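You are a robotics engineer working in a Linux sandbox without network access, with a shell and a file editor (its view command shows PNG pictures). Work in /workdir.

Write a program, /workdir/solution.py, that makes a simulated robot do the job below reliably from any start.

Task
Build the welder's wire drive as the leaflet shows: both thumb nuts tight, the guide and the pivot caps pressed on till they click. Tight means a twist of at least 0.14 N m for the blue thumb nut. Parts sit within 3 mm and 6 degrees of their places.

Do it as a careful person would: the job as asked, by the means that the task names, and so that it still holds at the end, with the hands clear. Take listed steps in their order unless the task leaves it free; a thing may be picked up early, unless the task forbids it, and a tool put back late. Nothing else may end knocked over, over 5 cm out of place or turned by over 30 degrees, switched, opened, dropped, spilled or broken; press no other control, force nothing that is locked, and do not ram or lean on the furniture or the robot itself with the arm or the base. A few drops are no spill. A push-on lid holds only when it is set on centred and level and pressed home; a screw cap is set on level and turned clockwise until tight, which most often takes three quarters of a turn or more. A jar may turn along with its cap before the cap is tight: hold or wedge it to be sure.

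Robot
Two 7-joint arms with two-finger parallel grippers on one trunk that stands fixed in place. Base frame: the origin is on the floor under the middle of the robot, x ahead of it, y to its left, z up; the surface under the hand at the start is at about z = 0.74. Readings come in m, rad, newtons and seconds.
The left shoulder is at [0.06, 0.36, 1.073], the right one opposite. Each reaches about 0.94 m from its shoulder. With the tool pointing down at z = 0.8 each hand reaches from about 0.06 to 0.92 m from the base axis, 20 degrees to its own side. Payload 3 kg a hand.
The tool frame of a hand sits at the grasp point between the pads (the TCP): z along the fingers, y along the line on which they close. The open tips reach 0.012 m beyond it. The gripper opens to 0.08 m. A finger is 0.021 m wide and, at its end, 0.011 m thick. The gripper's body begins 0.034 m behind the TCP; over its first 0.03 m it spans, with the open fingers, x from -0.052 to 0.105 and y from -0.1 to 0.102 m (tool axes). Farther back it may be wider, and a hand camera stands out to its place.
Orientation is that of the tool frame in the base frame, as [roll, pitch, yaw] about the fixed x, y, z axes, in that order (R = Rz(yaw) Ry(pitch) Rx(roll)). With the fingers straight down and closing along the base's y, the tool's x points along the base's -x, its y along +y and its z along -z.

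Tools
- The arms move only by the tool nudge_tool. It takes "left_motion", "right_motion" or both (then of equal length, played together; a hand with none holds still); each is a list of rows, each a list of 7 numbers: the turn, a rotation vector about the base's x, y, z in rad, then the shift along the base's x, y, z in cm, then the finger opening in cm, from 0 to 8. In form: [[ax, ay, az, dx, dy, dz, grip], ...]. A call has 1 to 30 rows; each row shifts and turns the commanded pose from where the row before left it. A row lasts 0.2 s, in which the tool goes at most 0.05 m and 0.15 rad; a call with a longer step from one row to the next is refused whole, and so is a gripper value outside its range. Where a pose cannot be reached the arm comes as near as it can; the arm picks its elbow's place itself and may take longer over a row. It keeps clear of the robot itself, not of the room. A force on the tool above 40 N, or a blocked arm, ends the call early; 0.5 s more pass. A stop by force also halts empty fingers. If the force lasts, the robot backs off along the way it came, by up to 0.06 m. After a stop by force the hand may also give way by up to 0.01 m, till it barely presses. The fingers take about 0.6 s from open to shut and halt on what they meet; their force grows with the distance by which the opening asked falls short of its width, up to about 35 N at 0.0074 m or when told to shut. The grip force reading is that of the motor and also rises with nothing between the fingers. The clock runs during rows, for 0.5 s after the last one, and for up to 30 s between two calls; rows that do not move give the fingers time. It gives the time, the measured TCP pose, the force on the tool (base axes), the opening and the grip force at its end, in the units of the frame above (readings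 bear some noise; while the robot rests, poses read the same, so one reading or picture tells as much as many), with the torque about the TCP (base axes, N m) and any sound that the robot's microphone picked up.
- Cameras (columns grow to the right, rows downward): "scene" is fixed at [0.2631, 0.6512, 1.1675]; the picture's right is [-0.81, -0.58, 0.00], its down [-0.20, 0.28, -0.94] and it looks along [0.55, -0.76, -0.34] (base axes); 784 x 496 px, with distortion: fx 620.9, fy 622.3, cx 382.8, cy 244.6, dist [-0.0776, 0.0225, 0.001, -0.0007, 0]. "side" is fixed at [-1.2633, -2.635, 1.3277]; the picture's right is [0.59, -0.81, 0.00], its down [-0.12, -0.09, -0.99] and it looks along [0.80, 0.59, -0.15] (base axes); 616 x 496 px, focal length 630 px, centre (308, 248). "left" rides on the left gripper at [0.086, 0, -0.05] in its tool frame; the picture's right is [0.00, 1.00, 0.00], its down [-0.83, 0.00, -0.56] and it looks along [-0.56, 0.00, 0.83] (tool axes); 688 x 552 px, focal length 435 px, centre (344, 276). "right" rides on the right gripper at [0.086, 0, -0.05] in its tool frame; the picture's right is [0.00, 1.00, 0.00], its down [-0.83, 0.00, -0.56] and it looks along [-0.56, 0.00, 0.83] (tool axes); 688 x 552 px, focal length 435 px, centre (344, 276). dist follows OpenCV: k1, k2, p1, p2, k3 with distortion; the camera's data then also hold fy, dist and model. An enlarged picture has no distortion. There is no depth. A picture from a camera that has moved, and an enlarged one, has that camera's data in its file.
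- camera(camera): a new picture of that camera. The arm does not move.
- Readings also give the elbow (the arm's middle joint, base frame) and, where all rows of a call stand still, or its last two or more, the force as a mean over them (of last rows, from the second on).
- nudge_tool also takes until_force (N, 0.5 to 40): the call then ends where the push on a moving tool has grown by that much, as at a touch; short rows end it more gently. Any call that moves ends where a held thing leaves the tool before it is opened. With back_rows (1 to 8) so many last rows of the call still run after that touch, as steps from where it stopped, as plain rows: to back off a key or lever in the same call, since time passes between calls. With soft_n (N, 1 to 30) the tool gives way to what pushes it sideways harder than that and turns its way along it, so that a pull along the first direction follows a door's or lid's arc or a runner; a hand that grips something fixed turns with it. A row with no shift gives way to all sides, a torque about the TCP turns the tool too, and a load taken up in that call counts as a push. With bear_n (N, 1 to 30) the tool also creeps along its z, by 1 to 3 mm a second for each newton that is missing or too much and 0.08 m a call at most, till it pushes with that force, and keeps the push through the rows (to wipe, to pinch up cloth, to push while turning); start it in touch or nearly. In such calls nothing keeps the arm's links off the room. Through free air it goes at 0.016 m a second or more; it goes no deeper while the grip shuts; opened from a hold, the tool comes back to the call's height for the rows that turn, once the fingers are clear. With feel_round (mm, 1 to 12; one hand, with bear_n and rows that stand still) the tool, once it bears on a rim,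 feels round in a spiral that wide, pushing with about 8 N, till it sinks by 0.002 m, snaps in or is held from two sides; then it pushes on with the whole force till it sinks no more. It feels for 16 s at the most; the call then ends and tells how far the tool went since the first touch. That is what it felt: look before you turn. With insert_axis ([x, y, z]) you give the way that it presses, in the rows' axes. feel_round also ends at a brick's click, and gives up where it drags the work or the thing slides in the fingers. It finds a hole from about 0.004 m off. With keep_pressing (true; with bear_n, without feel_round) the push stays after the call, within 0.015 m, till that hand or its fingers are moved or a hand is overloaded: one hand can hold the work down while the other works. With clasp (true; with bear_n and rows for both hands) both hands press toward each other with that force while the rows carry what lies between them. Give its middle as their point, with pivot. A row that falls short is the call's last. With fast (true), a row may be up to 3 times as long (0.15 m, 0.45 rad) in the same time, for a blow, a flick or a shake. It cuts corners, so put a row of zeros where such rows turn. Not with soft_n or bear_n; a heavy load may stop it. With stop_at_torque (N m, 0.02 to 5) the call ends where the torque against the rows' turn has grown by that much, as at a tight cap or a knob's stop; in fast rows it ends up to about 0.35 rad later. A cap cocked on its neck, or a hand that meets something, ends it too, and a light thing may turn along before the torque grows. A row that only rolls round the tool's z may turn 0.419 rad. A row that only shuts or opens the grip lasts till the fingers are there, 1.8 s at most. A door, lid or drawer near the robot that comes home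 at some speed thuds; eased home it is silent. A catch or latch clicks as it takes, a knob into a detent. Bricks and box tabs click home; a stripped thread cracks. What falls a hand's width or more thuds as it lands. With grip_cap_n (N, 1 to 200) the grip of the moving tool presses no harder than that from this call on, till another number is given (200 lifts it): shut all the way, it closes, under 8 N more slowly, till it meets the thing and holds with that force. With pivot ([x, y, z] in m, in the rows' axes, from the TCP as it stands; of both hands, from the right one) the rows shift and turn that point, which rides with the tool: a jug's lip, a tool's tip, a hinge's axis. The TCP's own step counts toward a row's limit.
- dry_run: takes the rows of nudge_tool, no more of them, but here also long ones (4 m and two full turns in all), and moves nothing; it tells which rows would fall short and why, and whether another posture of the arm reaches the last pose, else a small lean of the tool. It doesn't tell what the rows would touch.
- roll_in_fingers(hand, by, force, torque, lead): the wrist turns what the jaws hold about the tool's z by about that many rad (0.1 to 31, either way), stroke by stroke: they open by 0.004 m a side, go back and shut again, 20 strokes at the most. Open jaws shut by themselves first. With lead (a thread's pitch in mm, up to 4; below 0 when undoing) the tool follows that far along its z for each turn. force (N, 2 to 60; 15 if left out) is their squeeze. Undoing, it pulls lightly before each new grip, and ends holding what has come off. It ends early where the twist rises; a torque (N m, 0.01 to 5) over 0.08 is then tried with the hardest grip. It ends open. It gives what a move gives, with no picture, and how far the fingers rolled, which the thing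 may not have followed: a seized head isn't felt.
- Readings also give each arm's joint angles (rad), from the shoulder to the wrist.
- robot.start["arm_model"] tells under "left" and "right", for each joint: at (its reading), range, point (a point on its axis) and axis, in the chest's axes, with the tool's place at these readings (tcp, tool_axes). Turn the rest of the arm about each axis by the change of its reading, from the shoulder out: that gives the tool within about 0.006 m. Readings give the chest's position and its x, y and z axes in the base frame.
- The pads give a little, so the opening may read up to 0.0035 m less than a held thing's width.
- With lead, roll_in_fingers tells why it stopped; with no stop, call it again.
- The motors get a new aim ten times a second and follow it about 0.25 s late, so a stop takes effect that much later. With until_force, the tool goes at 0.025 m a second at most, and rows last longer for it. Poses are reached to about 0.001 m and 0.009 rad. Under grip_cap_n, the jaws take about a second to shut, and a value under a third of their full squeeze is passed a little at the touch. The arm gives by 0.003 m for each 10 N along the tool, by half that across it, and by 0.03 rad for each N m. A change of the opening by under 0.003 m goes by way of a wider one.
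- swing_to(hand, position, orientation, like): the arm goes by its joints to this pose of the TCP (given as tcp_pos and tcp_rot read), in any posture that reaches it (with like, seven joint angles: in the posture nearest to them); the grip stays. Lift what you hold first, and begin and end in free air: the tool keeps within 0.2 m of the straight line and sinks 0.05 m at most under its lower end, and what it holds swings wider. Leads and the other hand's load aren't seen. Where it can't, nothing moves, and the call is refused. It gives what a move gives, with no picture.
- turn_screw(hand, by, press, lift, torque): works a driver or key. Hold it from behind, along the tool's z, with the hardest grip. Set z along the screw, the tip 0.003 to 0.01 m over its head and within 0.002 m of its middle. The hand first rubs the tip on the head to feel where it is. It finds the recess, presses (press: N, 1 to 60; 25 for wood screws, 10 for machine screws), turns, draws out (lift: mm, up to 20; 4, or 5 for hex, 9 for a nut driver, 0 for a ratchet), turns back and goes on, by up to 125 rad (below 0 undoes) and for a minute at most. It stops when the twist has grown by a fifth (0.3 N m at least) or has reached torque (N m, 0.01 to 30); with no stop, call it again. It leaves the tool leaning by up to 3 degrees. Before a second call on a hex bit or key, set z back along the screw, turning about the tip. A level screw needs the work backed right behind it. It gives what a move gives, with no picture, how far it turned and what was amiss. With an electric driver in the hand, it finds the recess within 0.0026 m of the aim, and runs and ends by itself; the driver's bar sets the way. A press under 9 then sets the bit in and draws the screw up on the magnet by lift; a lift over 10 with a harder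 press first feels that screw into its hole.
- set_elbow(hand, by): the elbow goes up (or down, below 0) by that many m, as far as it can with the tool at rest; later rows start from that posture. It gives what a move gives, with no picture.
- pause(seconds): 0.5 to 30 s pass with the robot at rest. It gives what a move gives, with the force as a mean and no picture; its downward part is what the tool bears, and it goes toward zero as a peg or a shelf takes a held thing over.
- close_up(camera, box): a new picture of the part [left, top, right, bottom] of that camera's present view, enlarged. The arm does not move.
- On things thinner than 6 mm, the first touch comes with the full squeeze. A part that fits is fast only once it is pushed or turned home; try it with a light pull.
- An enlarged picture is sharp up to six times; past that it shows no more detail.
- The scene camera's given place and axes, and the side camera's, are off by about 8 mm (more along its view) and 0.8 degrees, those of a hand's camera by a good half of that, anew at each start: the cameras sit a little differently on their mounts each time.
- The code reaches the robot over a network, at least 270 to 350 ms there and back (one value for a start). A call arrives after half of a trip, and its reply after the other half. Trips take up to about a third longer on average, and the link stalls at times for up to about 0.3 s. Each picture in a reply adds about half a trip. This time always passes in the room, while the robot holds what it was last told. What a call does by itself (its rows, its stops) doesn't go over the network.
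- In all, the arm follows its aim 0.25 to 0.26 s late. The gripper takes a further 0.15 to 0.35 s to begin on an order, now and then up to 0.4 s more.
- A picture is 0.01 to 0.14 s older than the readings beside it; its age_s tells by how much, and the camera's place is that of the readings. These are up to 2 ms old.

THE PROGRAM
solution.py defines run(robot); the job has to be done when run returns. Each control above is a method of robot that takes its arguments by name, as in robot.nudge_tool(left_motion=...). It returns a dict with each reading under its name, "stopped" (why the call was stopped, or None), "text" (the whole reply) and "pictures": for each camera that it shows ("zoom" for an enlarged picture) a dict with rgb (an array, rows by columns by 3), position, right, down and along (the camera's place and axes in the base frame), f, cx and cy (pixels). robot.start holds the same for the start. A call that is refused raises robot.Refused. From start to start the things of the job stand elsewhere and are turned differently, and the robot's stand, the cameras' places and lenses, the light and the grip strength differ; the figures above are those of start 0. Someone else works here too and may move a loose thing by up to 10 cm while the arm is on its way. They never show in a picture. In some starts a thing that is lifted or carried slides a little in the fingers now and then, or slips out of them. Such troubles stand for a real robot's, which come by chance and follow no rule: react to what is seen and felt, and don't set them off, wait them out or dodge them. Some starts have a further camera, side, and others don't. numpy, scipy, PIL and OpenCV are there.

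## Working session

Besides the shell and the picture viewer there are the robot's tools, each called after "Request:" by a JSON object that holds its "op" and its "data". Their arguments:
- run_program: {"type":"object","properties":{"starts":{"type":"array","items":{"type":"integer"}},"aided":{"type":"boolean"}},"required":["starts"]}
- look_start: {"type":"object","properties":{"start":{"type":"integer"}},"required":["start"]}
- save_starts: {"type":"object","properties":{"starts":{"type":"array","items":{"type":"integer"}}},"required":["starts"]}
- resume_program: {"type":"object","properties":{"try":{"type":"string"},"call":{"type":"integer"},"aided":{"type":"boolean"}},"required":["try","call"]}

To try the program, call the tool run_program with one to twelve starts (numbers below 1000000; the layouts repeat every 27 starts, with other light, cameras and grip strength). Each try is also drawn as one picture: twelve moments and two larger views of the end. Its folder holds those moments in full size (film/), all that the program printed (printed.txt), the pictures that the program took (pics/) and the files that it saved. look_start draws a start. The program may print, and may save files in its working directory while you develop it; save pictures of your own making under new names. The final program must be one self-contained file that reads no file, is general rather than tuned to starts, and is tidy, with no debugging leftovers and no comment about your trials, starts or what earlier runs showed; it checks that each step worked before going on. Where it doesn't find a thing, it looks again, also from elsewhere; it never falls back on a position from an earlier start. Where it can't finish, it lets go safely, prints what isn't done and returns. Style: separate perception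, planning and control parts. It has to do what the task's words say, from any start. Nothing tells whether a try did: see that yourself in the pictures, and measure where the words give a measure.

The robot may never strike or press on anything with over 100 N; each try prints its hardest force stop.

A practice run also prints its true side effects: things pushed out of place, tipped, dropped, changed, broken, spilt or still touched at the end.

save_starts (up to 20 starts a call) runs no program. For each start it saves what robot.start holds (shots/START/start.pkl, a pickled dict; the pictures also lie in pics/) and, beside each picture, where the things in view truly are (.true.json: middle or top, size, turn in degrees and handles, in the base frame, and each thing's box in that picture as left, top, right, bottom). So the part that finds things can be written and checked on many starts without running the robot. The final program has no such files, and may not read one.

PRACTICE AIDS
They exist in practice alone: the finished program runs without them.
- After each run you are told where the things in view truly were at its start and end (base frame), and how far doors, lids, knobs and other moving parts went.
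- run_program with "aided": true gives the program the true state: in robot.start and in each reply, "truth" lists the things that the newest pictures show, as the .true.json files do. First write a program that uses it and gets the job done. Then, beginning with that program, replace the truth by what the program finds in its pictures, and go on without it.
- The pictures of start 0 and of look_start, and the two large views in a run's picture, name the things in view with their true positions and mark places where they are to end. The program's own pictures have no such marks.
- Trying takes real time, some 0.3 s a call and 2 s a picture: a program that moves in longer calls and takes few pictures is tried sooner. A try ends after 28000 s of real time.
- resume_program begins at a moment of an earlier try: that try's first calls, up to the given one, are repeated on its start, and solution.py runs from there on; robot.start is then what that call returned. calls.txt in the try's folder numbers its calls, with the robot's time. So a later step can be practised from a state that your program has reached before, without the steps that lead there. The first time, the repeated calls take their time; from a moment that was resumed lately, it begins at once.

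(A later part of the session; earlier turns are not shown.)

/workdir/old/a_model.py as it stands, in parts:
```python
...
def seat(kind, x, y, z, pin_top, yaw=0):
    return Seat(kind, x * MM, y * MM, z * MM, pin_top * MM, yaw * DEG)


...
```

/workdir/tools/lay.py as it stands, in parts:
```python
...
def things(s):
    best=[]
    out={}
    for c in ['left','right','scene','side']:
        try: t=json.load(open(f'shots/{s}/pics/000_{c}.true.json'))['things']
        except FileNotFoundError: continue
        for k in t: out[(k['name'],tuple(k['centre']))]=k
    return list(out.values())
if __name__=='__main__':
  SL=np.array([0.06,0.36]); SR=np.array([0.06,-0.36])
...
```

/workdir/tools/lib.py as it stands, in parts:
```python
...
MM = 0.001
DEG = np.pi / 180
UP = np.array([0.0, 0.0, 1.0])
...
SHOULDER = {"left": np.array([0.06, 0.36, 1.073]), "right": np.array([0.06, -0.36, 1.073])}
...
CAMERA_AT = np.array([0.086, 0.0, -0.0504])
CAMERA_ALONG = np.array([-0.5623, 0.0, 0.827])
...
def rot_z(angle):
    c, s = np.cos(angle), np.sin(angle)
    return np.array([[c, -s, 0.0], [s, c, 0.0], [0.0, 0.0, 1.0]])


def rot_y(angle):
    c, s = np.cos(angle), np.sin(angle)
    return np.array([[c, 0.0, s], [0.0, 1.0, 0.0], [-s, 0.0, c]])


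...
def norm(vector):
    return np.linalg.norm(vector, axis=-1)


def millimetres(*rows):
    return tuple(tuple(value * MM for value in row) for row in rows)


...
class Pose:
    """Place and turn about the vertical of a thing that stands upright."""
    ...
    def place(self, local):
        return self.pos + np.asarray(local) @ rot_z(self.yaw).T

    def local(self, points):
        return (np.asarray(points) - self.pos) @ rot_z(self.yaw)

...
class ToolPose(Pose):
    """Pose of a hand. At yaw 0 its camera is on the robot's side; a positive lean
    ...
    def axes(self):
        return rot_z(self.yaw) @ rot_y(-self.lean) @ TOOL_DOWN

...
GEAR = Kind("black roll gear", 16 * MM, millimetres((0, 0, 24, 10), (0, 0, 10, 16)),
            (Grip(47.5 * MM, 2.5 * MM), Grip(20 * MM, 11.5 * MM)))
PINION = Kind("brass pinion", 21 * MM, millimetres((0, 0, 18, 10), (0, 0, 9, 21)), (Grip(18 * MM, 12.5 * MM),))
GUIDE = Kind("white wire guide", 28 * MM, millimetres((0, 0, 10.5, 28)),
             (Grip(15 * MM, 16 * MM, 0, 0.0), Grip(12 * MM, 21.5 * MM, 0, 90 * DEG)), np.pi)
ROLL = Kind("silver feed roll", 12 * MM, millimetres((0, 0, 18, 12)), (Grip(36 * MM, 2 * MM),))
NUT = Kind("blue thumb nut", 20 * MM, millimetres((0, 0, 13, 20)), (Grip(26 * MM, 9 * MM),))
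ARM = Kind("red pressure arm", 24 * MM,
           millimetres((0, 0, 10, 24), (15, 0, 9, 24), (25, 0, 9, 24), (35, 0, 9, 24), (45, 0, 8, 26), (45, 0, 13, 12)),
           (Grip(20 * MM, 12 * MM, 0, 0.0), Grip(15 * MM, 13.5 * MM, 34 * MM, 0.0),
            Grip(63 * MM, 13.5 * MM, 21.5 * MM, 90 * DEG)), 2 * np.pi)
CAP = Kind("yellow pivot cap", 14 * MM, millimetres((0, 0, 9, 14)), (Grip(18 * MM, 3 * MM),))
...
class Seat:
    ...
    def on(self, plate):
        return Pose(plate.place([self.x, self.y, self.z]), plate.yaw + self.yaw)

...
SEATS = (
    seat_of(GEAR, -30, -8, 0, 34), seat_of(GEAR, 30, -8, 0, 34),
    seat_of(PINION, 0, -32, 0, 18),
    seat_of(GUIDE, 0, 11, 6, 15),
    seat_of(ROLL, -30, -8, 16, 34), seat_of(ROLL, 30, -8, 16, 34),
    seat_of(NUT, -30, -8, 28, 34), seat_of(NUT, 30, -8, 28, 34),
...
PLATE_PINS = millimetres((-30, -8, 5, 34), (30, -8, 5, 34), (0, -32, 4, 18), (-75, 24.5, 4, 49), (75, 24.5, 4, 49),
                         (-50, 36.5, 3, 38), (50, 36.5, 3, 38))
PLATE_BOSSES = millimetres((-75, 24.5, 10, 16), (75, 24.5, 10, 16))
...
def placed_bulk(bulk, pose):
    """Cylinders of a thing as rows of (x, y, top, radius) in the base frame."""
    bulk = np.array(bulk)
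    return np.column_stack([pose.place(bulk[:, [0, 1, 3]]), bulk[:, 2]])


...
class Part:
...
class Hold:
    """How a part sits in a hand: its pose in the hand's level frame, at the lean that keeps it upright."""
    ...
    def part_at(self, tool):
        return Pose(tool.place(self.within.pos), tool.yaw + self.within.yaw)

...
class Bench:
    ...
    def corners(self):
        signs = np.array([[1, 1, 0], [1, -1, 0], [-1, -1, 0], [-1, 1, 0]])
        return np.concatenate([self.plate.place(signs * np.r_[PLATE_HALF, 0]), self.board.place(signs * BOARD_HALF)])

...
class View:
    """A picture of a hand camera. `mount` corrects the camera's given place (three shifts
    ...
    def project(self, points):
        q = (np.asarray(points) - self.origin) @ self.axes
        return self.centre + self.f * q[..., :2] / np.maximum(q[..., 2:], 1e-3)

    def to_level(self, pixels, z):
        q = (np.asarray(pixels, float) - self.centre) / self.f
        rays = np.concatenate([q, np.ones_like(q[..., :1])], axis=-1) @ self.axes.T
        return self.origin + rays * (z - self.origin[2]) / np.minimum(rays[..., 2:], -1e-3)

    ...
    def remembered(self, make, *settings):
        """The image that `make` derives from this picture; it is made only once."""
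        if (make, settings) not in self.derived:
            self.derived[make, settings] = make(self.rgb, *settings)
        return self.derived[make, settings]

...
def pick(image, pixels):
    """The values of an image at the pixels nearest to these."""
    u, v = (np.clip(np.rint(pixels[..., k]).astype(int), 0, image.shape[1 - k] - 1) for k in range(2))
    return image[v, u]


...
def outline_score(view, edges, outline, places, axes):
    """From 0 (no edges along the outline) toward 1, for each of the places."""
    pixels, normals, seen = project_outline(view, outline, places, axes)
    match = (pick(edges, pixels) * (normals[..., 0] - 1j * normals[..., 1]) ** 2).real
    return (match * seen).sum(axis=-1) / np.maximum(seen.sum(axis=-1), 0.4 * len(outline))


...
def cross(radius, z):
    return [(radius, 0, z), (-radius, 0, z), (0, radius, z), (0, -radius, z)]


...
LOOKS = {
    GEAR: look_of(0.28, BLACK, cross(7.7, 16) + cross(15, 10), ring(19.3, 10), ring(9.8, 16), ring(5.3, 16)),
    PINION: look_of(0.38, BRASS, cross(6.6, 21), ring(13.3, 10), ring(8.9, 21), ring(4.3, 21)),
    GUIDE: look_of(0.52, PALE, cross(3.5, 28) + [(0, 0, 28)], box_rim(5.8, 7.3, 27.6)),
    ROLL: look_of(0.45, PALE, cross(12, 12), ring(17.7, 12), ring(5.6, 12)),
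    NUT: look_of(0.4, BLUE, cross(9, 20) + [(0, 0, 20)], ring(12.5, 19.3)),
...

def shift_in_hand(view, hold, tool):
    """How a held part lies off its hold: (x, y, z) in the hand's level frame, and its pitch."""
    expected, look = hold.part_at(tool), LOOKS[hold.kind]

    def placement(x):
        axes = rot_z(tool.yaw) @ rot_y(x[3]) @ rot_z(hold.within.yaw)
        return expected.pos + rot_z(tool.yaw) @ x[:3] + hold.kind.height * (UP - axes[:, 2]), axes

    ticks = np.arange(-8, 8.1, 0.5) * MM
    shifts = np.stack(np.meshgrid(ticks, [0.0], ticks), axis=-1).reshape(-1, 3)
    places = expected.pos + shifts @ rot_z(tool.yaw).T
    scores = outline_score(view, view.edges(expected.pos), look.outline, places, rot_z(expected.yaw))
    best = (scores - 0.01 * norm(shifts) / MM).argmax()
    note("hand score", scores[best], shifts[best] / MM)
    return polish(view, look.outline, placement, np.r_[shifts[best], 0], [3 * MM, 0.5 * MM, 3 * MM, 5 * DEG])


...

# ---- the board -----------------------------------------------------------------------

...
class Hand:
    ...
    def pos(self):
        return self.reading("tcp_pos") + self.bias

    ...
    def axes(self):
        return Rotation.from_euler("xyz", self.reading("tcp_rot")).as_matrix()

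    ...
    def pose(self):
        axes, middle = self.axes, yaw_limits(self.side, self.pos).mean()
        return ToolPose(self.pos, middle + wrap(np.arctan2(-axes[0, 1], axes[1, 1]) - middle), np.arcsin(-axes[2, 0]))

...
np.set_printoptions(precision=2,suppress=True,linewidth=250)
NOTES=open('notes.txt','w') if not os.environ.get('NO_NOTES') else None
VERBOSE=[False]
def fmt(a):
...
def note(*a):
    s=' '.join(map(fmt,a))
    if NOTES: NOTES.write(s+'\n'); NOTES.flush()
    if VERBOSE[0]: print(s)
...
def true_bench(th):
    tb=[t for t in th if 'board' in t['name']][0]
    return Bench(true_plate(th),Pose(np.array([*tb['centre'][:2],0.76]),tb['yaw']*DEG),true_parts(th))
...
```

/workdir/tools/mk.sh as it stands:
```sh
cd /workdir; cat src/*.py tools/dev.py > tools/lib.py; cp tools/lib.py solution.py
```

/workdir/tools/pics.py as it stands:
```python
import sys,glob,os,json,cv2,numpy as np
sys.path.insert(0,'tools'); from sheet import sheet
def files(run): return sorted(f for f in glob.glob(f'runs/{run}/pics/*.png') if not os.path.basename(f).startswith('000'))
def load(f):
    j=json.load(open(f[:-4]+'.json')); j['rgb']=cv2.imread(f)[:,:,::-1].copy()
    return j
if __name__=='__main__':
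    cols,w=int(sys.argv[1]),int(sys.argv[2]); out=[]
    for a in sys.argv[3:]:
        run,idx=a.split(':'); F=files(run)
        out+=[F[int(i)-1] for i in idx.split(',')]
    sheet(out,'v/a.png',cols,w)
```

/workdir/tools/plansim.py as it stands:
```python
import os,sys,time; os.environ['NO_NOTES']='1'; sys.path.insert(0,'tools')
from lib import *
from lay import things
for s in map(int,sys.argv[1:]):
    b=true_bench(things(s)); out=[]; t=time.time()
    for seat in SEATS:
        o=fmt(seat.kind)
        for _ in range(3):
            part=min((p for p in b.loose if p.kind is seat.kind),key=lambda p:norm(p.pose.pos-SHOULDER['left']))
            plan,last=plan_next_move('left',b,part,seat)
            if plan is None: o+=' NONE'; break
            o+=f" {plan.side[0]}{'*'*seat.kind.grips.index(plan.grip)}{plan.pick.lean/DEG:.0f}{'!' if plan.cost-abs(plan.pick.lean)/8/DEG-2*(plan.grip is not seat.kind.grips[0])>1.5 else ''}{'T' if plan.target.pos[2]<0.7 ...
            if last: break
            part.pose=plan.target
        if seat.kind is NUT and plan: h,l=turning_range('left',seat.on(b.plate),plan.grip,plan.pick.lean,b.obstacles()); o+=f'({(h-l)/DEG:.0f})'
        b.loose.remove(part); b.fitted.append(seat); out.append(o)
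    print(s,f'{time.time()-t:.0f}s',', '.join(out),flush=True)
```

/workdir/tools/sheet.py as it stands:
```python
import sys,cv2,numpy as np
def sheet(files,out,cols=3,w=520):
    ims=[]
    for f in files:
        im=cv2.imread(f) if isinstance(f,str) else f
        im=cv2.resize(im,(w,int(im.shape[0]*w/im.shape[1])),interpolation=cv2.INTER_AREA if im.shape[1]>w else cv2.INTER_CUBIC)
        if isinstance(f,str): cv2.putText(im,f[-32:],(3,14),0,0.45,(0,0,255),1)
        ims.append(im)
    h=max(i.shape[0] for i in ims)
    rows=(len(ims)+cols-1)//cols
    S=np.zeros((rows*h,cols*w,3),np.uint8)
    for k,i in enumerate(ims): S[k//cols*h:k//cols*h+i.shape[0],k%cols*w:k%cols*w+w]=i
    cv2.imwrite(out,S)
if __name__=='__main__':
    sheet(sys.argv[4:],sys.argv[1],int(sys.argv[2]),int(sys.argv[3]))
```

```bash
cd /workdir && (python3 tools/plansim.py 0 3 4 5 14 18 > /tmp/p1.txt & python3 tools/plansim.py 22 25 26 6 16 17 20 > /tmp/p2.txt; wait); cat /tmp/p1.txt /tmp/p2.txt
```

```text
0 13s gear l4, gear r-20T l0, pinion l4, guide r0 l0, roll l12, roll r0 l0, nut l8(295), nut r-4 l0(295), arm r**-20T l0, arm NONE, cap r0 l0, cap r0 l0
3 10s gear l0, gear l0, pinion l0, guide l0, roll l4, roll r0 l0, nut l0(295), nut r0 l0(295), arm r**-28! l0!, arm r**8 l0, cap r0 l0, cap r4 l0
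4 7s gear l0, gear l0, pinion l0, guide r12 l0, roll l0, roll r0 l0, nut l0(295), nut l0(295), arm l**-32 l0, arm r*4 l0, cap l4, cap r0 l0
5 6s gear l4, gear l4, pinion l0, guide r-24 l0, roll l0, roll l4, nut l0(295), nut l4(295), arm r**-40 l0, arm r0 l0, cap l0, cap r0 l0
14 5s gear l0, gear l-4, pinion l0, guide r0 l0, roll l0, roll l0, nut l0(295), nut l0(295), arm r0 l0, arm l**-32! l0, cap l0, cap l4
18 14s gear l0, gear l0, pinion l0, guide l8, roll r0 l0, roll r0 l0, nut r0 l0(295), nut r0 l0(295), arm NONE, arm r8! l0, cap l0, cap r0 l0
22 14s gear l-4, gear l0, pinion l0, guide l0, roll l0, roll r0 l0, nut l4(295), nut r0 l0(295), arm l**-28 l0!, arm r**12 l**-40!, cap r0 l0, cap r0 l8
25 8s gear l0, gear l0, pinion l0, guide r0 l0, roll l8, roll r0 l0, nut l8(295), nut r0 l0(295), arm r**-32! l0, arm r**12 l0, cap l12, cap r0 l0
26 11s gear l0, gear l8, pinion l4, guide r4 l0, roll l0, roll l-16, nut l4(295), nut r0 l8(100), arm r**-32 l0, arm r8 l-16!, cap l0, cap r0 l12
6 8s gear l0, gear l8, pinion l4, guide r0 l0, roll r0 l0, roll r0 l0, nut r0 l0(295), nut r0 l0(295), arm r0 l4!, arm r8! l0, cap r0 l4, cap r0 l0
16 9s gear l4, gear l0!, pinion l8, guide l0, roll l0, roll r0 l0, nut l-4(135), nut r0 l0(295), arm l**-20 l0, arm r**12 l0, cap r0 l0, cap r0 l0
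17 8s gear l0, gear l8, pinion l0, guide r0 l0, roll l0, roll r0 l0, nut l4(295), nut r0 l0(295), arm r-20 l0, arm r**8 l4, cap r0 l0, cap r0 l4
20 11s gear l-4, gear l12, pinion l0, guide r*4 l0, roll r0 l0, roll r0 l0, nut r0 l0(295), nut r0 l0(295), arm r**-20! l0!, arm r12 l4!, cap r0 l0, cap r0 l4
```

```bash
cd /workdir && cat > tools/top.py <<'EOF'
import os,sys,time; os.environ['NO_NOTES']='1'; sys.path.insert(0,'tools')
from lib import *
from lay import things
from sheet import sheet
def draw(b,title=''):
    im=np.full((520,800,3),255,np.uint8); P=lambda p:(int(520-1000*p[1]),int(1000-1000*p[0]))
    for k in (0,4): cv2.polylines(im,[np.array([P(c) for c in b.corners()[k:k+4]])],True,(90,90,90),1)
    for x,y,t,r in placed_bulk(PLATE_PINS+PLATE_BOSSES+millimetres((40,80,24,0),(40,102,26,0)),b.plate): cv2.circle(im,P((x,y)),int(r*1000),(0,0,0),1)
    col={GEAR:(0,0,0),PINION:(0,140,180),GUIDE:(200,200,0),ROLL:(150,150,150),NUT:(255,0,0),ARM:(0,0,255),CAP:(0,220,255)}
    for p in b.loose:
        for x,y,t,r in p.bulk: cv2.circle(im,P((x,y)),int(r*1000),col[p.kind],-1 if r<0.011 else 1)
    for S in SHOULDER.values(): cv2.circle(im,P(S),795,(0,180,0),1)
    cv2.putText(im,title,(5,25),0,0.8,(0,0,0),2); return im
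if __name__=='__main__':
    sheet([draw(true_bench(things(int(s))),s) for s in sys.argv[1:]],'v/a.png',2,760)
EOF
python3 tools/top.py 0 18 22 26 3 20
```

```text
(no output)
```

View /workdir/v/a.png

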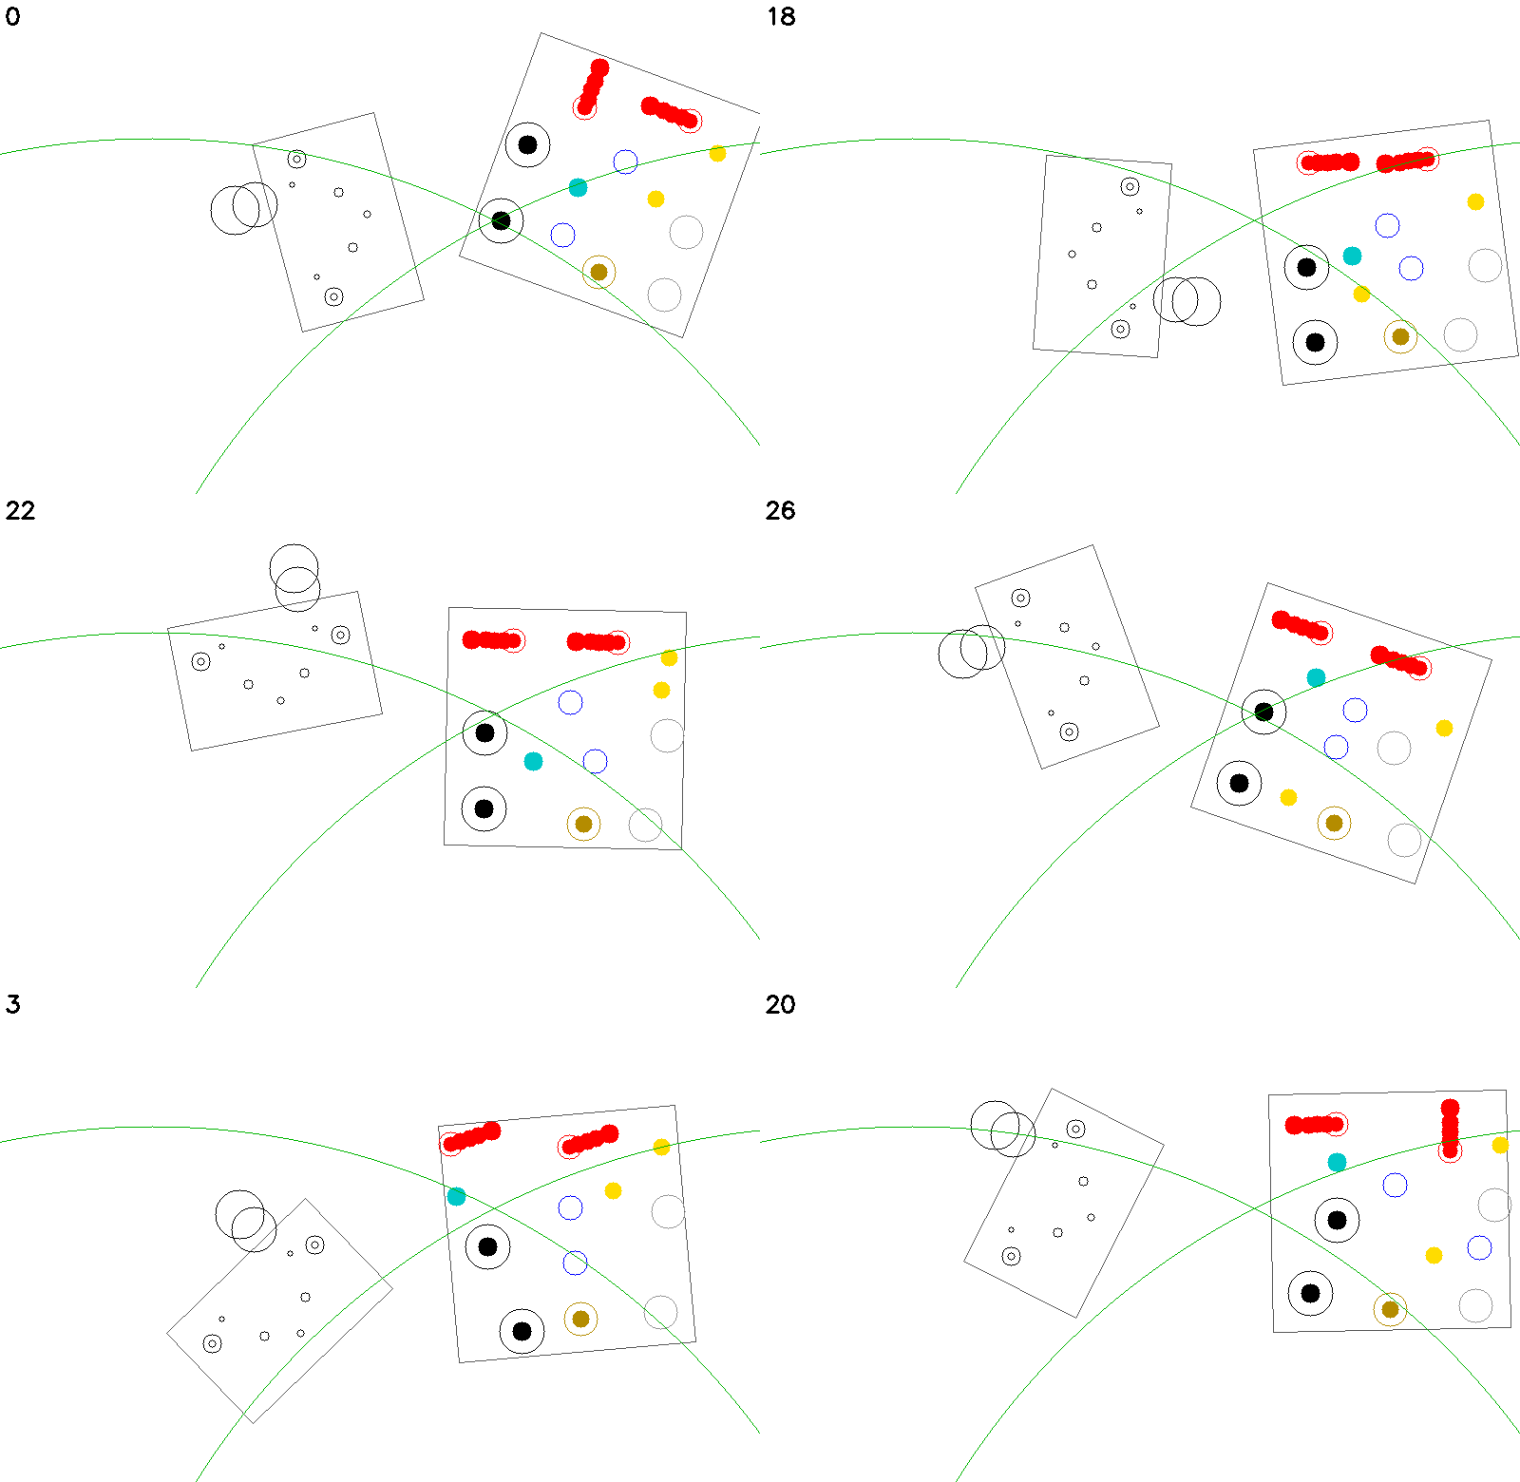

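```bash
cd /workdir && python3 - <<'EOF'
import re
p='src/b_perception.py'; s=open(p).read()
a=s.index('def shift_in_hand'); b=s.index('# ---- the board')
s=s[:a]+'''def points_on(view, part, pixels):
    """Where the pixels' rays first meet the part; NaN for those that miss it."""
    points, bulk = np.full((len(pixels), 3), np.nan), part.bulk
    for z in np.arange(part.pose.pos[2], bulk[:, 2].max() + 0.5 * MM, 0.5 * MM):
        at = view.to_level(pixels, z)
        hit = ((norm(at[:, None, :2] - bulk[:, :2]) < bulk[:, 3] + 0.7 * MM) & (z < bulk[:, 2] + 0.5 * MM)).any(axis=1)
        points[hit] = at[hit]
    return points


def slide_in_hand(hold, before, tool, after):
    """How far a held part has sunk and pitched between two pictures, and how well its edges
    match then (1 at best). `tool` is the hand's pose in the first picture."""
    part = Part(hold.kind, hold.part_at(tool))
    edges = before.edges(part.pose.pos)
    pixels = 2 * np.argwhere(edges[::2, ::2].real < -0.15)[:, ::-1]
    points = tool.local(points_on(before, part, pixels))
    between_pads = np.abs(points[:, 1]) < hold.grip.width / 2 - 2 * MM
    points, edges = points[between_pads], pick(edges, pixels[between_pads])
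    later = after.edges(after.origin + after.axes @ before.axes.T @ (part.pose.pos - before.origin))
    sinks, results = np.arange(-3, 12, 0.25) * MM, []
    for pitch in np.arange(-12, 13, 2) * DEG:
        moved = tool.place(points @ rot_y(pitch).T - sinks[:, None, None] * UP)
        seen = after.project(after.origin + (moved - before.origin) @ before.axes @ after.axes.T)
        match = (pick(later, seen) * edges.conj()).real.sum(axis=1) / max((np.abs(edges) ** 2).sum(), 1.0)
        results.append((match.max() - 0.005 * abs(pitch) / DEG, sinks[match.argmax()], pitch))
    match, sunk, pitch = max(results)
    return sunk, pitch, match


def height_over_seat(view, seat, plate):
    """How far a part on its pin stands over its seat, or None if it doesn't show there."""
    target, look = seat.on(plate), LOOKS[seat.kind]
    across = np.cross(UP, target.pos - view.origin)
    heights = np.arange(-4 * MM, seat.pin_top - seat.z + 4 * MM, 0.4 * MM)
    places = (target.pos + heights[:, None, None] * UP
              + np.linspace(-2 * MM, 2 * MM, 9)[:, None] * across / norm(across)).reshape(-1, 3)
    best, height = 0.6 * look.least, None
    for yaw in target.yaw + np.arange(-5, 6) * DEG * bool(seat.kind.period):
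        face = view.project(places[:, None] + look.face @ rot_z(yaw).T)
        tinted = pick(view.remembered(colour_mask, look.colour), face).mean(axis=1) > 0.45
        scores = tinted * outline_score(view, view.edges(target.pos), look.outline, places, rot_z(yaw))
        if scores.max() > best:
            best, height = scores.max(), places[scores.argmax(), 2] - target.pos[2]
    note("seat score", best)
    return height


'''+s[b:]
open(p,'w').write(s)
EOF
sh tools/mk.sh; cat > tools/t_slide.py <<'EOF'
import os,sys,time,re; os.environ['NO_NOTES']='1'; sys.path.insert(0,'tools')
from lib import *
from pics import files,load
K={fmt(k):k for k in LOOKS}
def nums(l): return [float(x) for x in re.findall(r'-?\d+\.?\d*',l)]
def tool_of(pic):
    cam=np.column_stack([[0,1,0],np.cross(CAMERA_ALONG,[0,1,0]),CAMERA_ALONG])
    A=np.column_stack([pic['right'],pic['down'],pic['along']])@cam.T
    return ToolPose(np.array(pic['position'])-A@CAMERA_AT,np.arctan2(-A[0,1],A[1,1]),np.arcsin(-A[2,0]))
if __name__=='__main__':
  for run in sys.argv[1:]:
    F=files(run); mounts=[]; nf=0
    for l in open(f'runs/{run}/notes.txt'):
        w=l.split()
        if w[0]=='calibrated':
            n=nums(l); mounts.append(np.r_[np.array(n[:3])*MM,np.array(n[3:6])*DEG])
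            if len(mounts)==1: plate=Pose(np.array(n[6:9])*MM,n[9]*DEG)
        if w[0]=='plate' and w[1]!='score':
            n=nums(l); plate=Pose(plate.pos+np.array(n[:3])*MM,plate.yaw+n[3]*DEG)
        if w[0]=='PLAN' and w[2]!='None': kind=K[w[1]]; mount=mounts[w[2]=='right']; grip=[g for g in kind.grips if f'w{g.width*1000:.0f}'==w[5]][0]
        if w[0]=='pic': last=load(F[int(w[1])-1])
        if w[0]=='hold': n=nums(l); ref=last; hold=Hold(kind,grip,Pose(np.array(n[:3])*MM,n[3]*DEG),0)
        if w[0]=='slide':
            t=time.time(); s,p,m=slide_in_hand(hold,View(ref,mount),tool_of(ref),View(last,mount)); print(f'\n{fmt(kind)} sunk {s/MM:.2f} pitch {p/DEG:.0f} match {m:.2f} ({time.time()-t:.1f}s)',end=' ')
        if w[0]=='FITTED':
            VERBOSE[0]=False; h=height_over_seat(View(last,mount),SEATS[nf],plate); nf+=1; print('seat',h and round(h/MM,1),end='')
    print()
EOF
python3 tools/t_slide.py 012_start9 012_start1 012_start11 012_start24 | paste - - 
```

```text
	gear sunk 0.00 pitch 0 match 0.76 (1.8s) seat -0.8
gear sunk 0.00 pitch 0 match 0.70 (1.9s) seat 0.0	pinion sunk 0.00 pitch 0 match 0.80 (1.5s) seat -0.8
guide sunk 0.00 pitch 2 match 0.70 (1.5s) seat 0.8	roll sunk -0.25 pitch 0 match 0.44 (1.8s) seat 0.4
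roll sunk -0.25 pitch 0 match 0.43 (2.0s) seat -0.8	nut sunk 2.50 pitch 0 match 0.69 (1.6s) seat 0.4
nut sunk 0.00 pitch 0 match 0.67 (2.0s) seat 0.8	arm sunk 0.00 pitch 2 match 0.75 (1.1s) 
	gear sunk 0.00 pitch 0 match 0.75 (1.8s) seat 0.4
gear sunk 0.00 pitch 0 match 0.61 (2.1s) seat -1.6	pinion sunk 0.00 pitch 0 match 0.80 (2.0s) seat -0.4
guide sunk 0.00 pitch 0 match 0.76 (1.4s) seat 0.4	roll sunk 0.00 pitch 0 match 0.62 (2.3s) seat 0.8
roll sunk -0.25 pitch 0 match 0.61 (2.0s) seat 0.4	nut sunk 0.00 pitch 0 match 0.76 (1.6s) seat 2.4
nut sunk 0.00 pitch 0 match 0.67 (1.8s) 	nut sunk 0.00 pitch 0 match 0.79 (1.6s) seat -1.6
arm sunk 0.00 pitch 0 match 0.79 (1.2s) 	arm sunk 0.00 pitch 0 match 0.87 (1.2s) seat -4.0
	gear sunk 0.00 pitch 0 match 0.63 (2.1s) seat 0.4
gear sunk 0.00 pitch 0 match 0.66 (1.7s) seat -1.6	pinion sunk 0.00 pitch 0 match 0.82 (1.6s) seat -1.2
	gear sunk 0.00 pitch 0 match 0.70 (2.0s) seat -1.2
gear sunk 0.00 pitch 0 match 0.64 (1.9s) seat 0.0	pinion sunk 0.00 pitch 0 match 0.73 (1.4s) seat -0.8
guide sunk 0.25 pitch 0 match 0.65 (1.4s) seat 0.0	roll sunk 0.00 pitch 0 match 0.63 (1.9s) seat 0.0
roll sunk 0.00 pitch 0 match 0.57 (1.9s) 	roll sunk 0.00 pitch 0 match 0.60 (1.6s) seat -0.4
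nut sunk 0.00 pitch 0 match 0.69 (1.3s) seat 0.0	nut sunk 0.00 pitch 0 match 0.76 (1.3s) seat 0.0
arm sunk 0.00 pitch 0 match 0.81 (1.2s) seat 0.8	arm sunk 0.00 pitch 0 match 0.85 (0.9s) 
arm sunk 0.00 pitch 0 match 0.74 (1.5s) seat -0.4	
```

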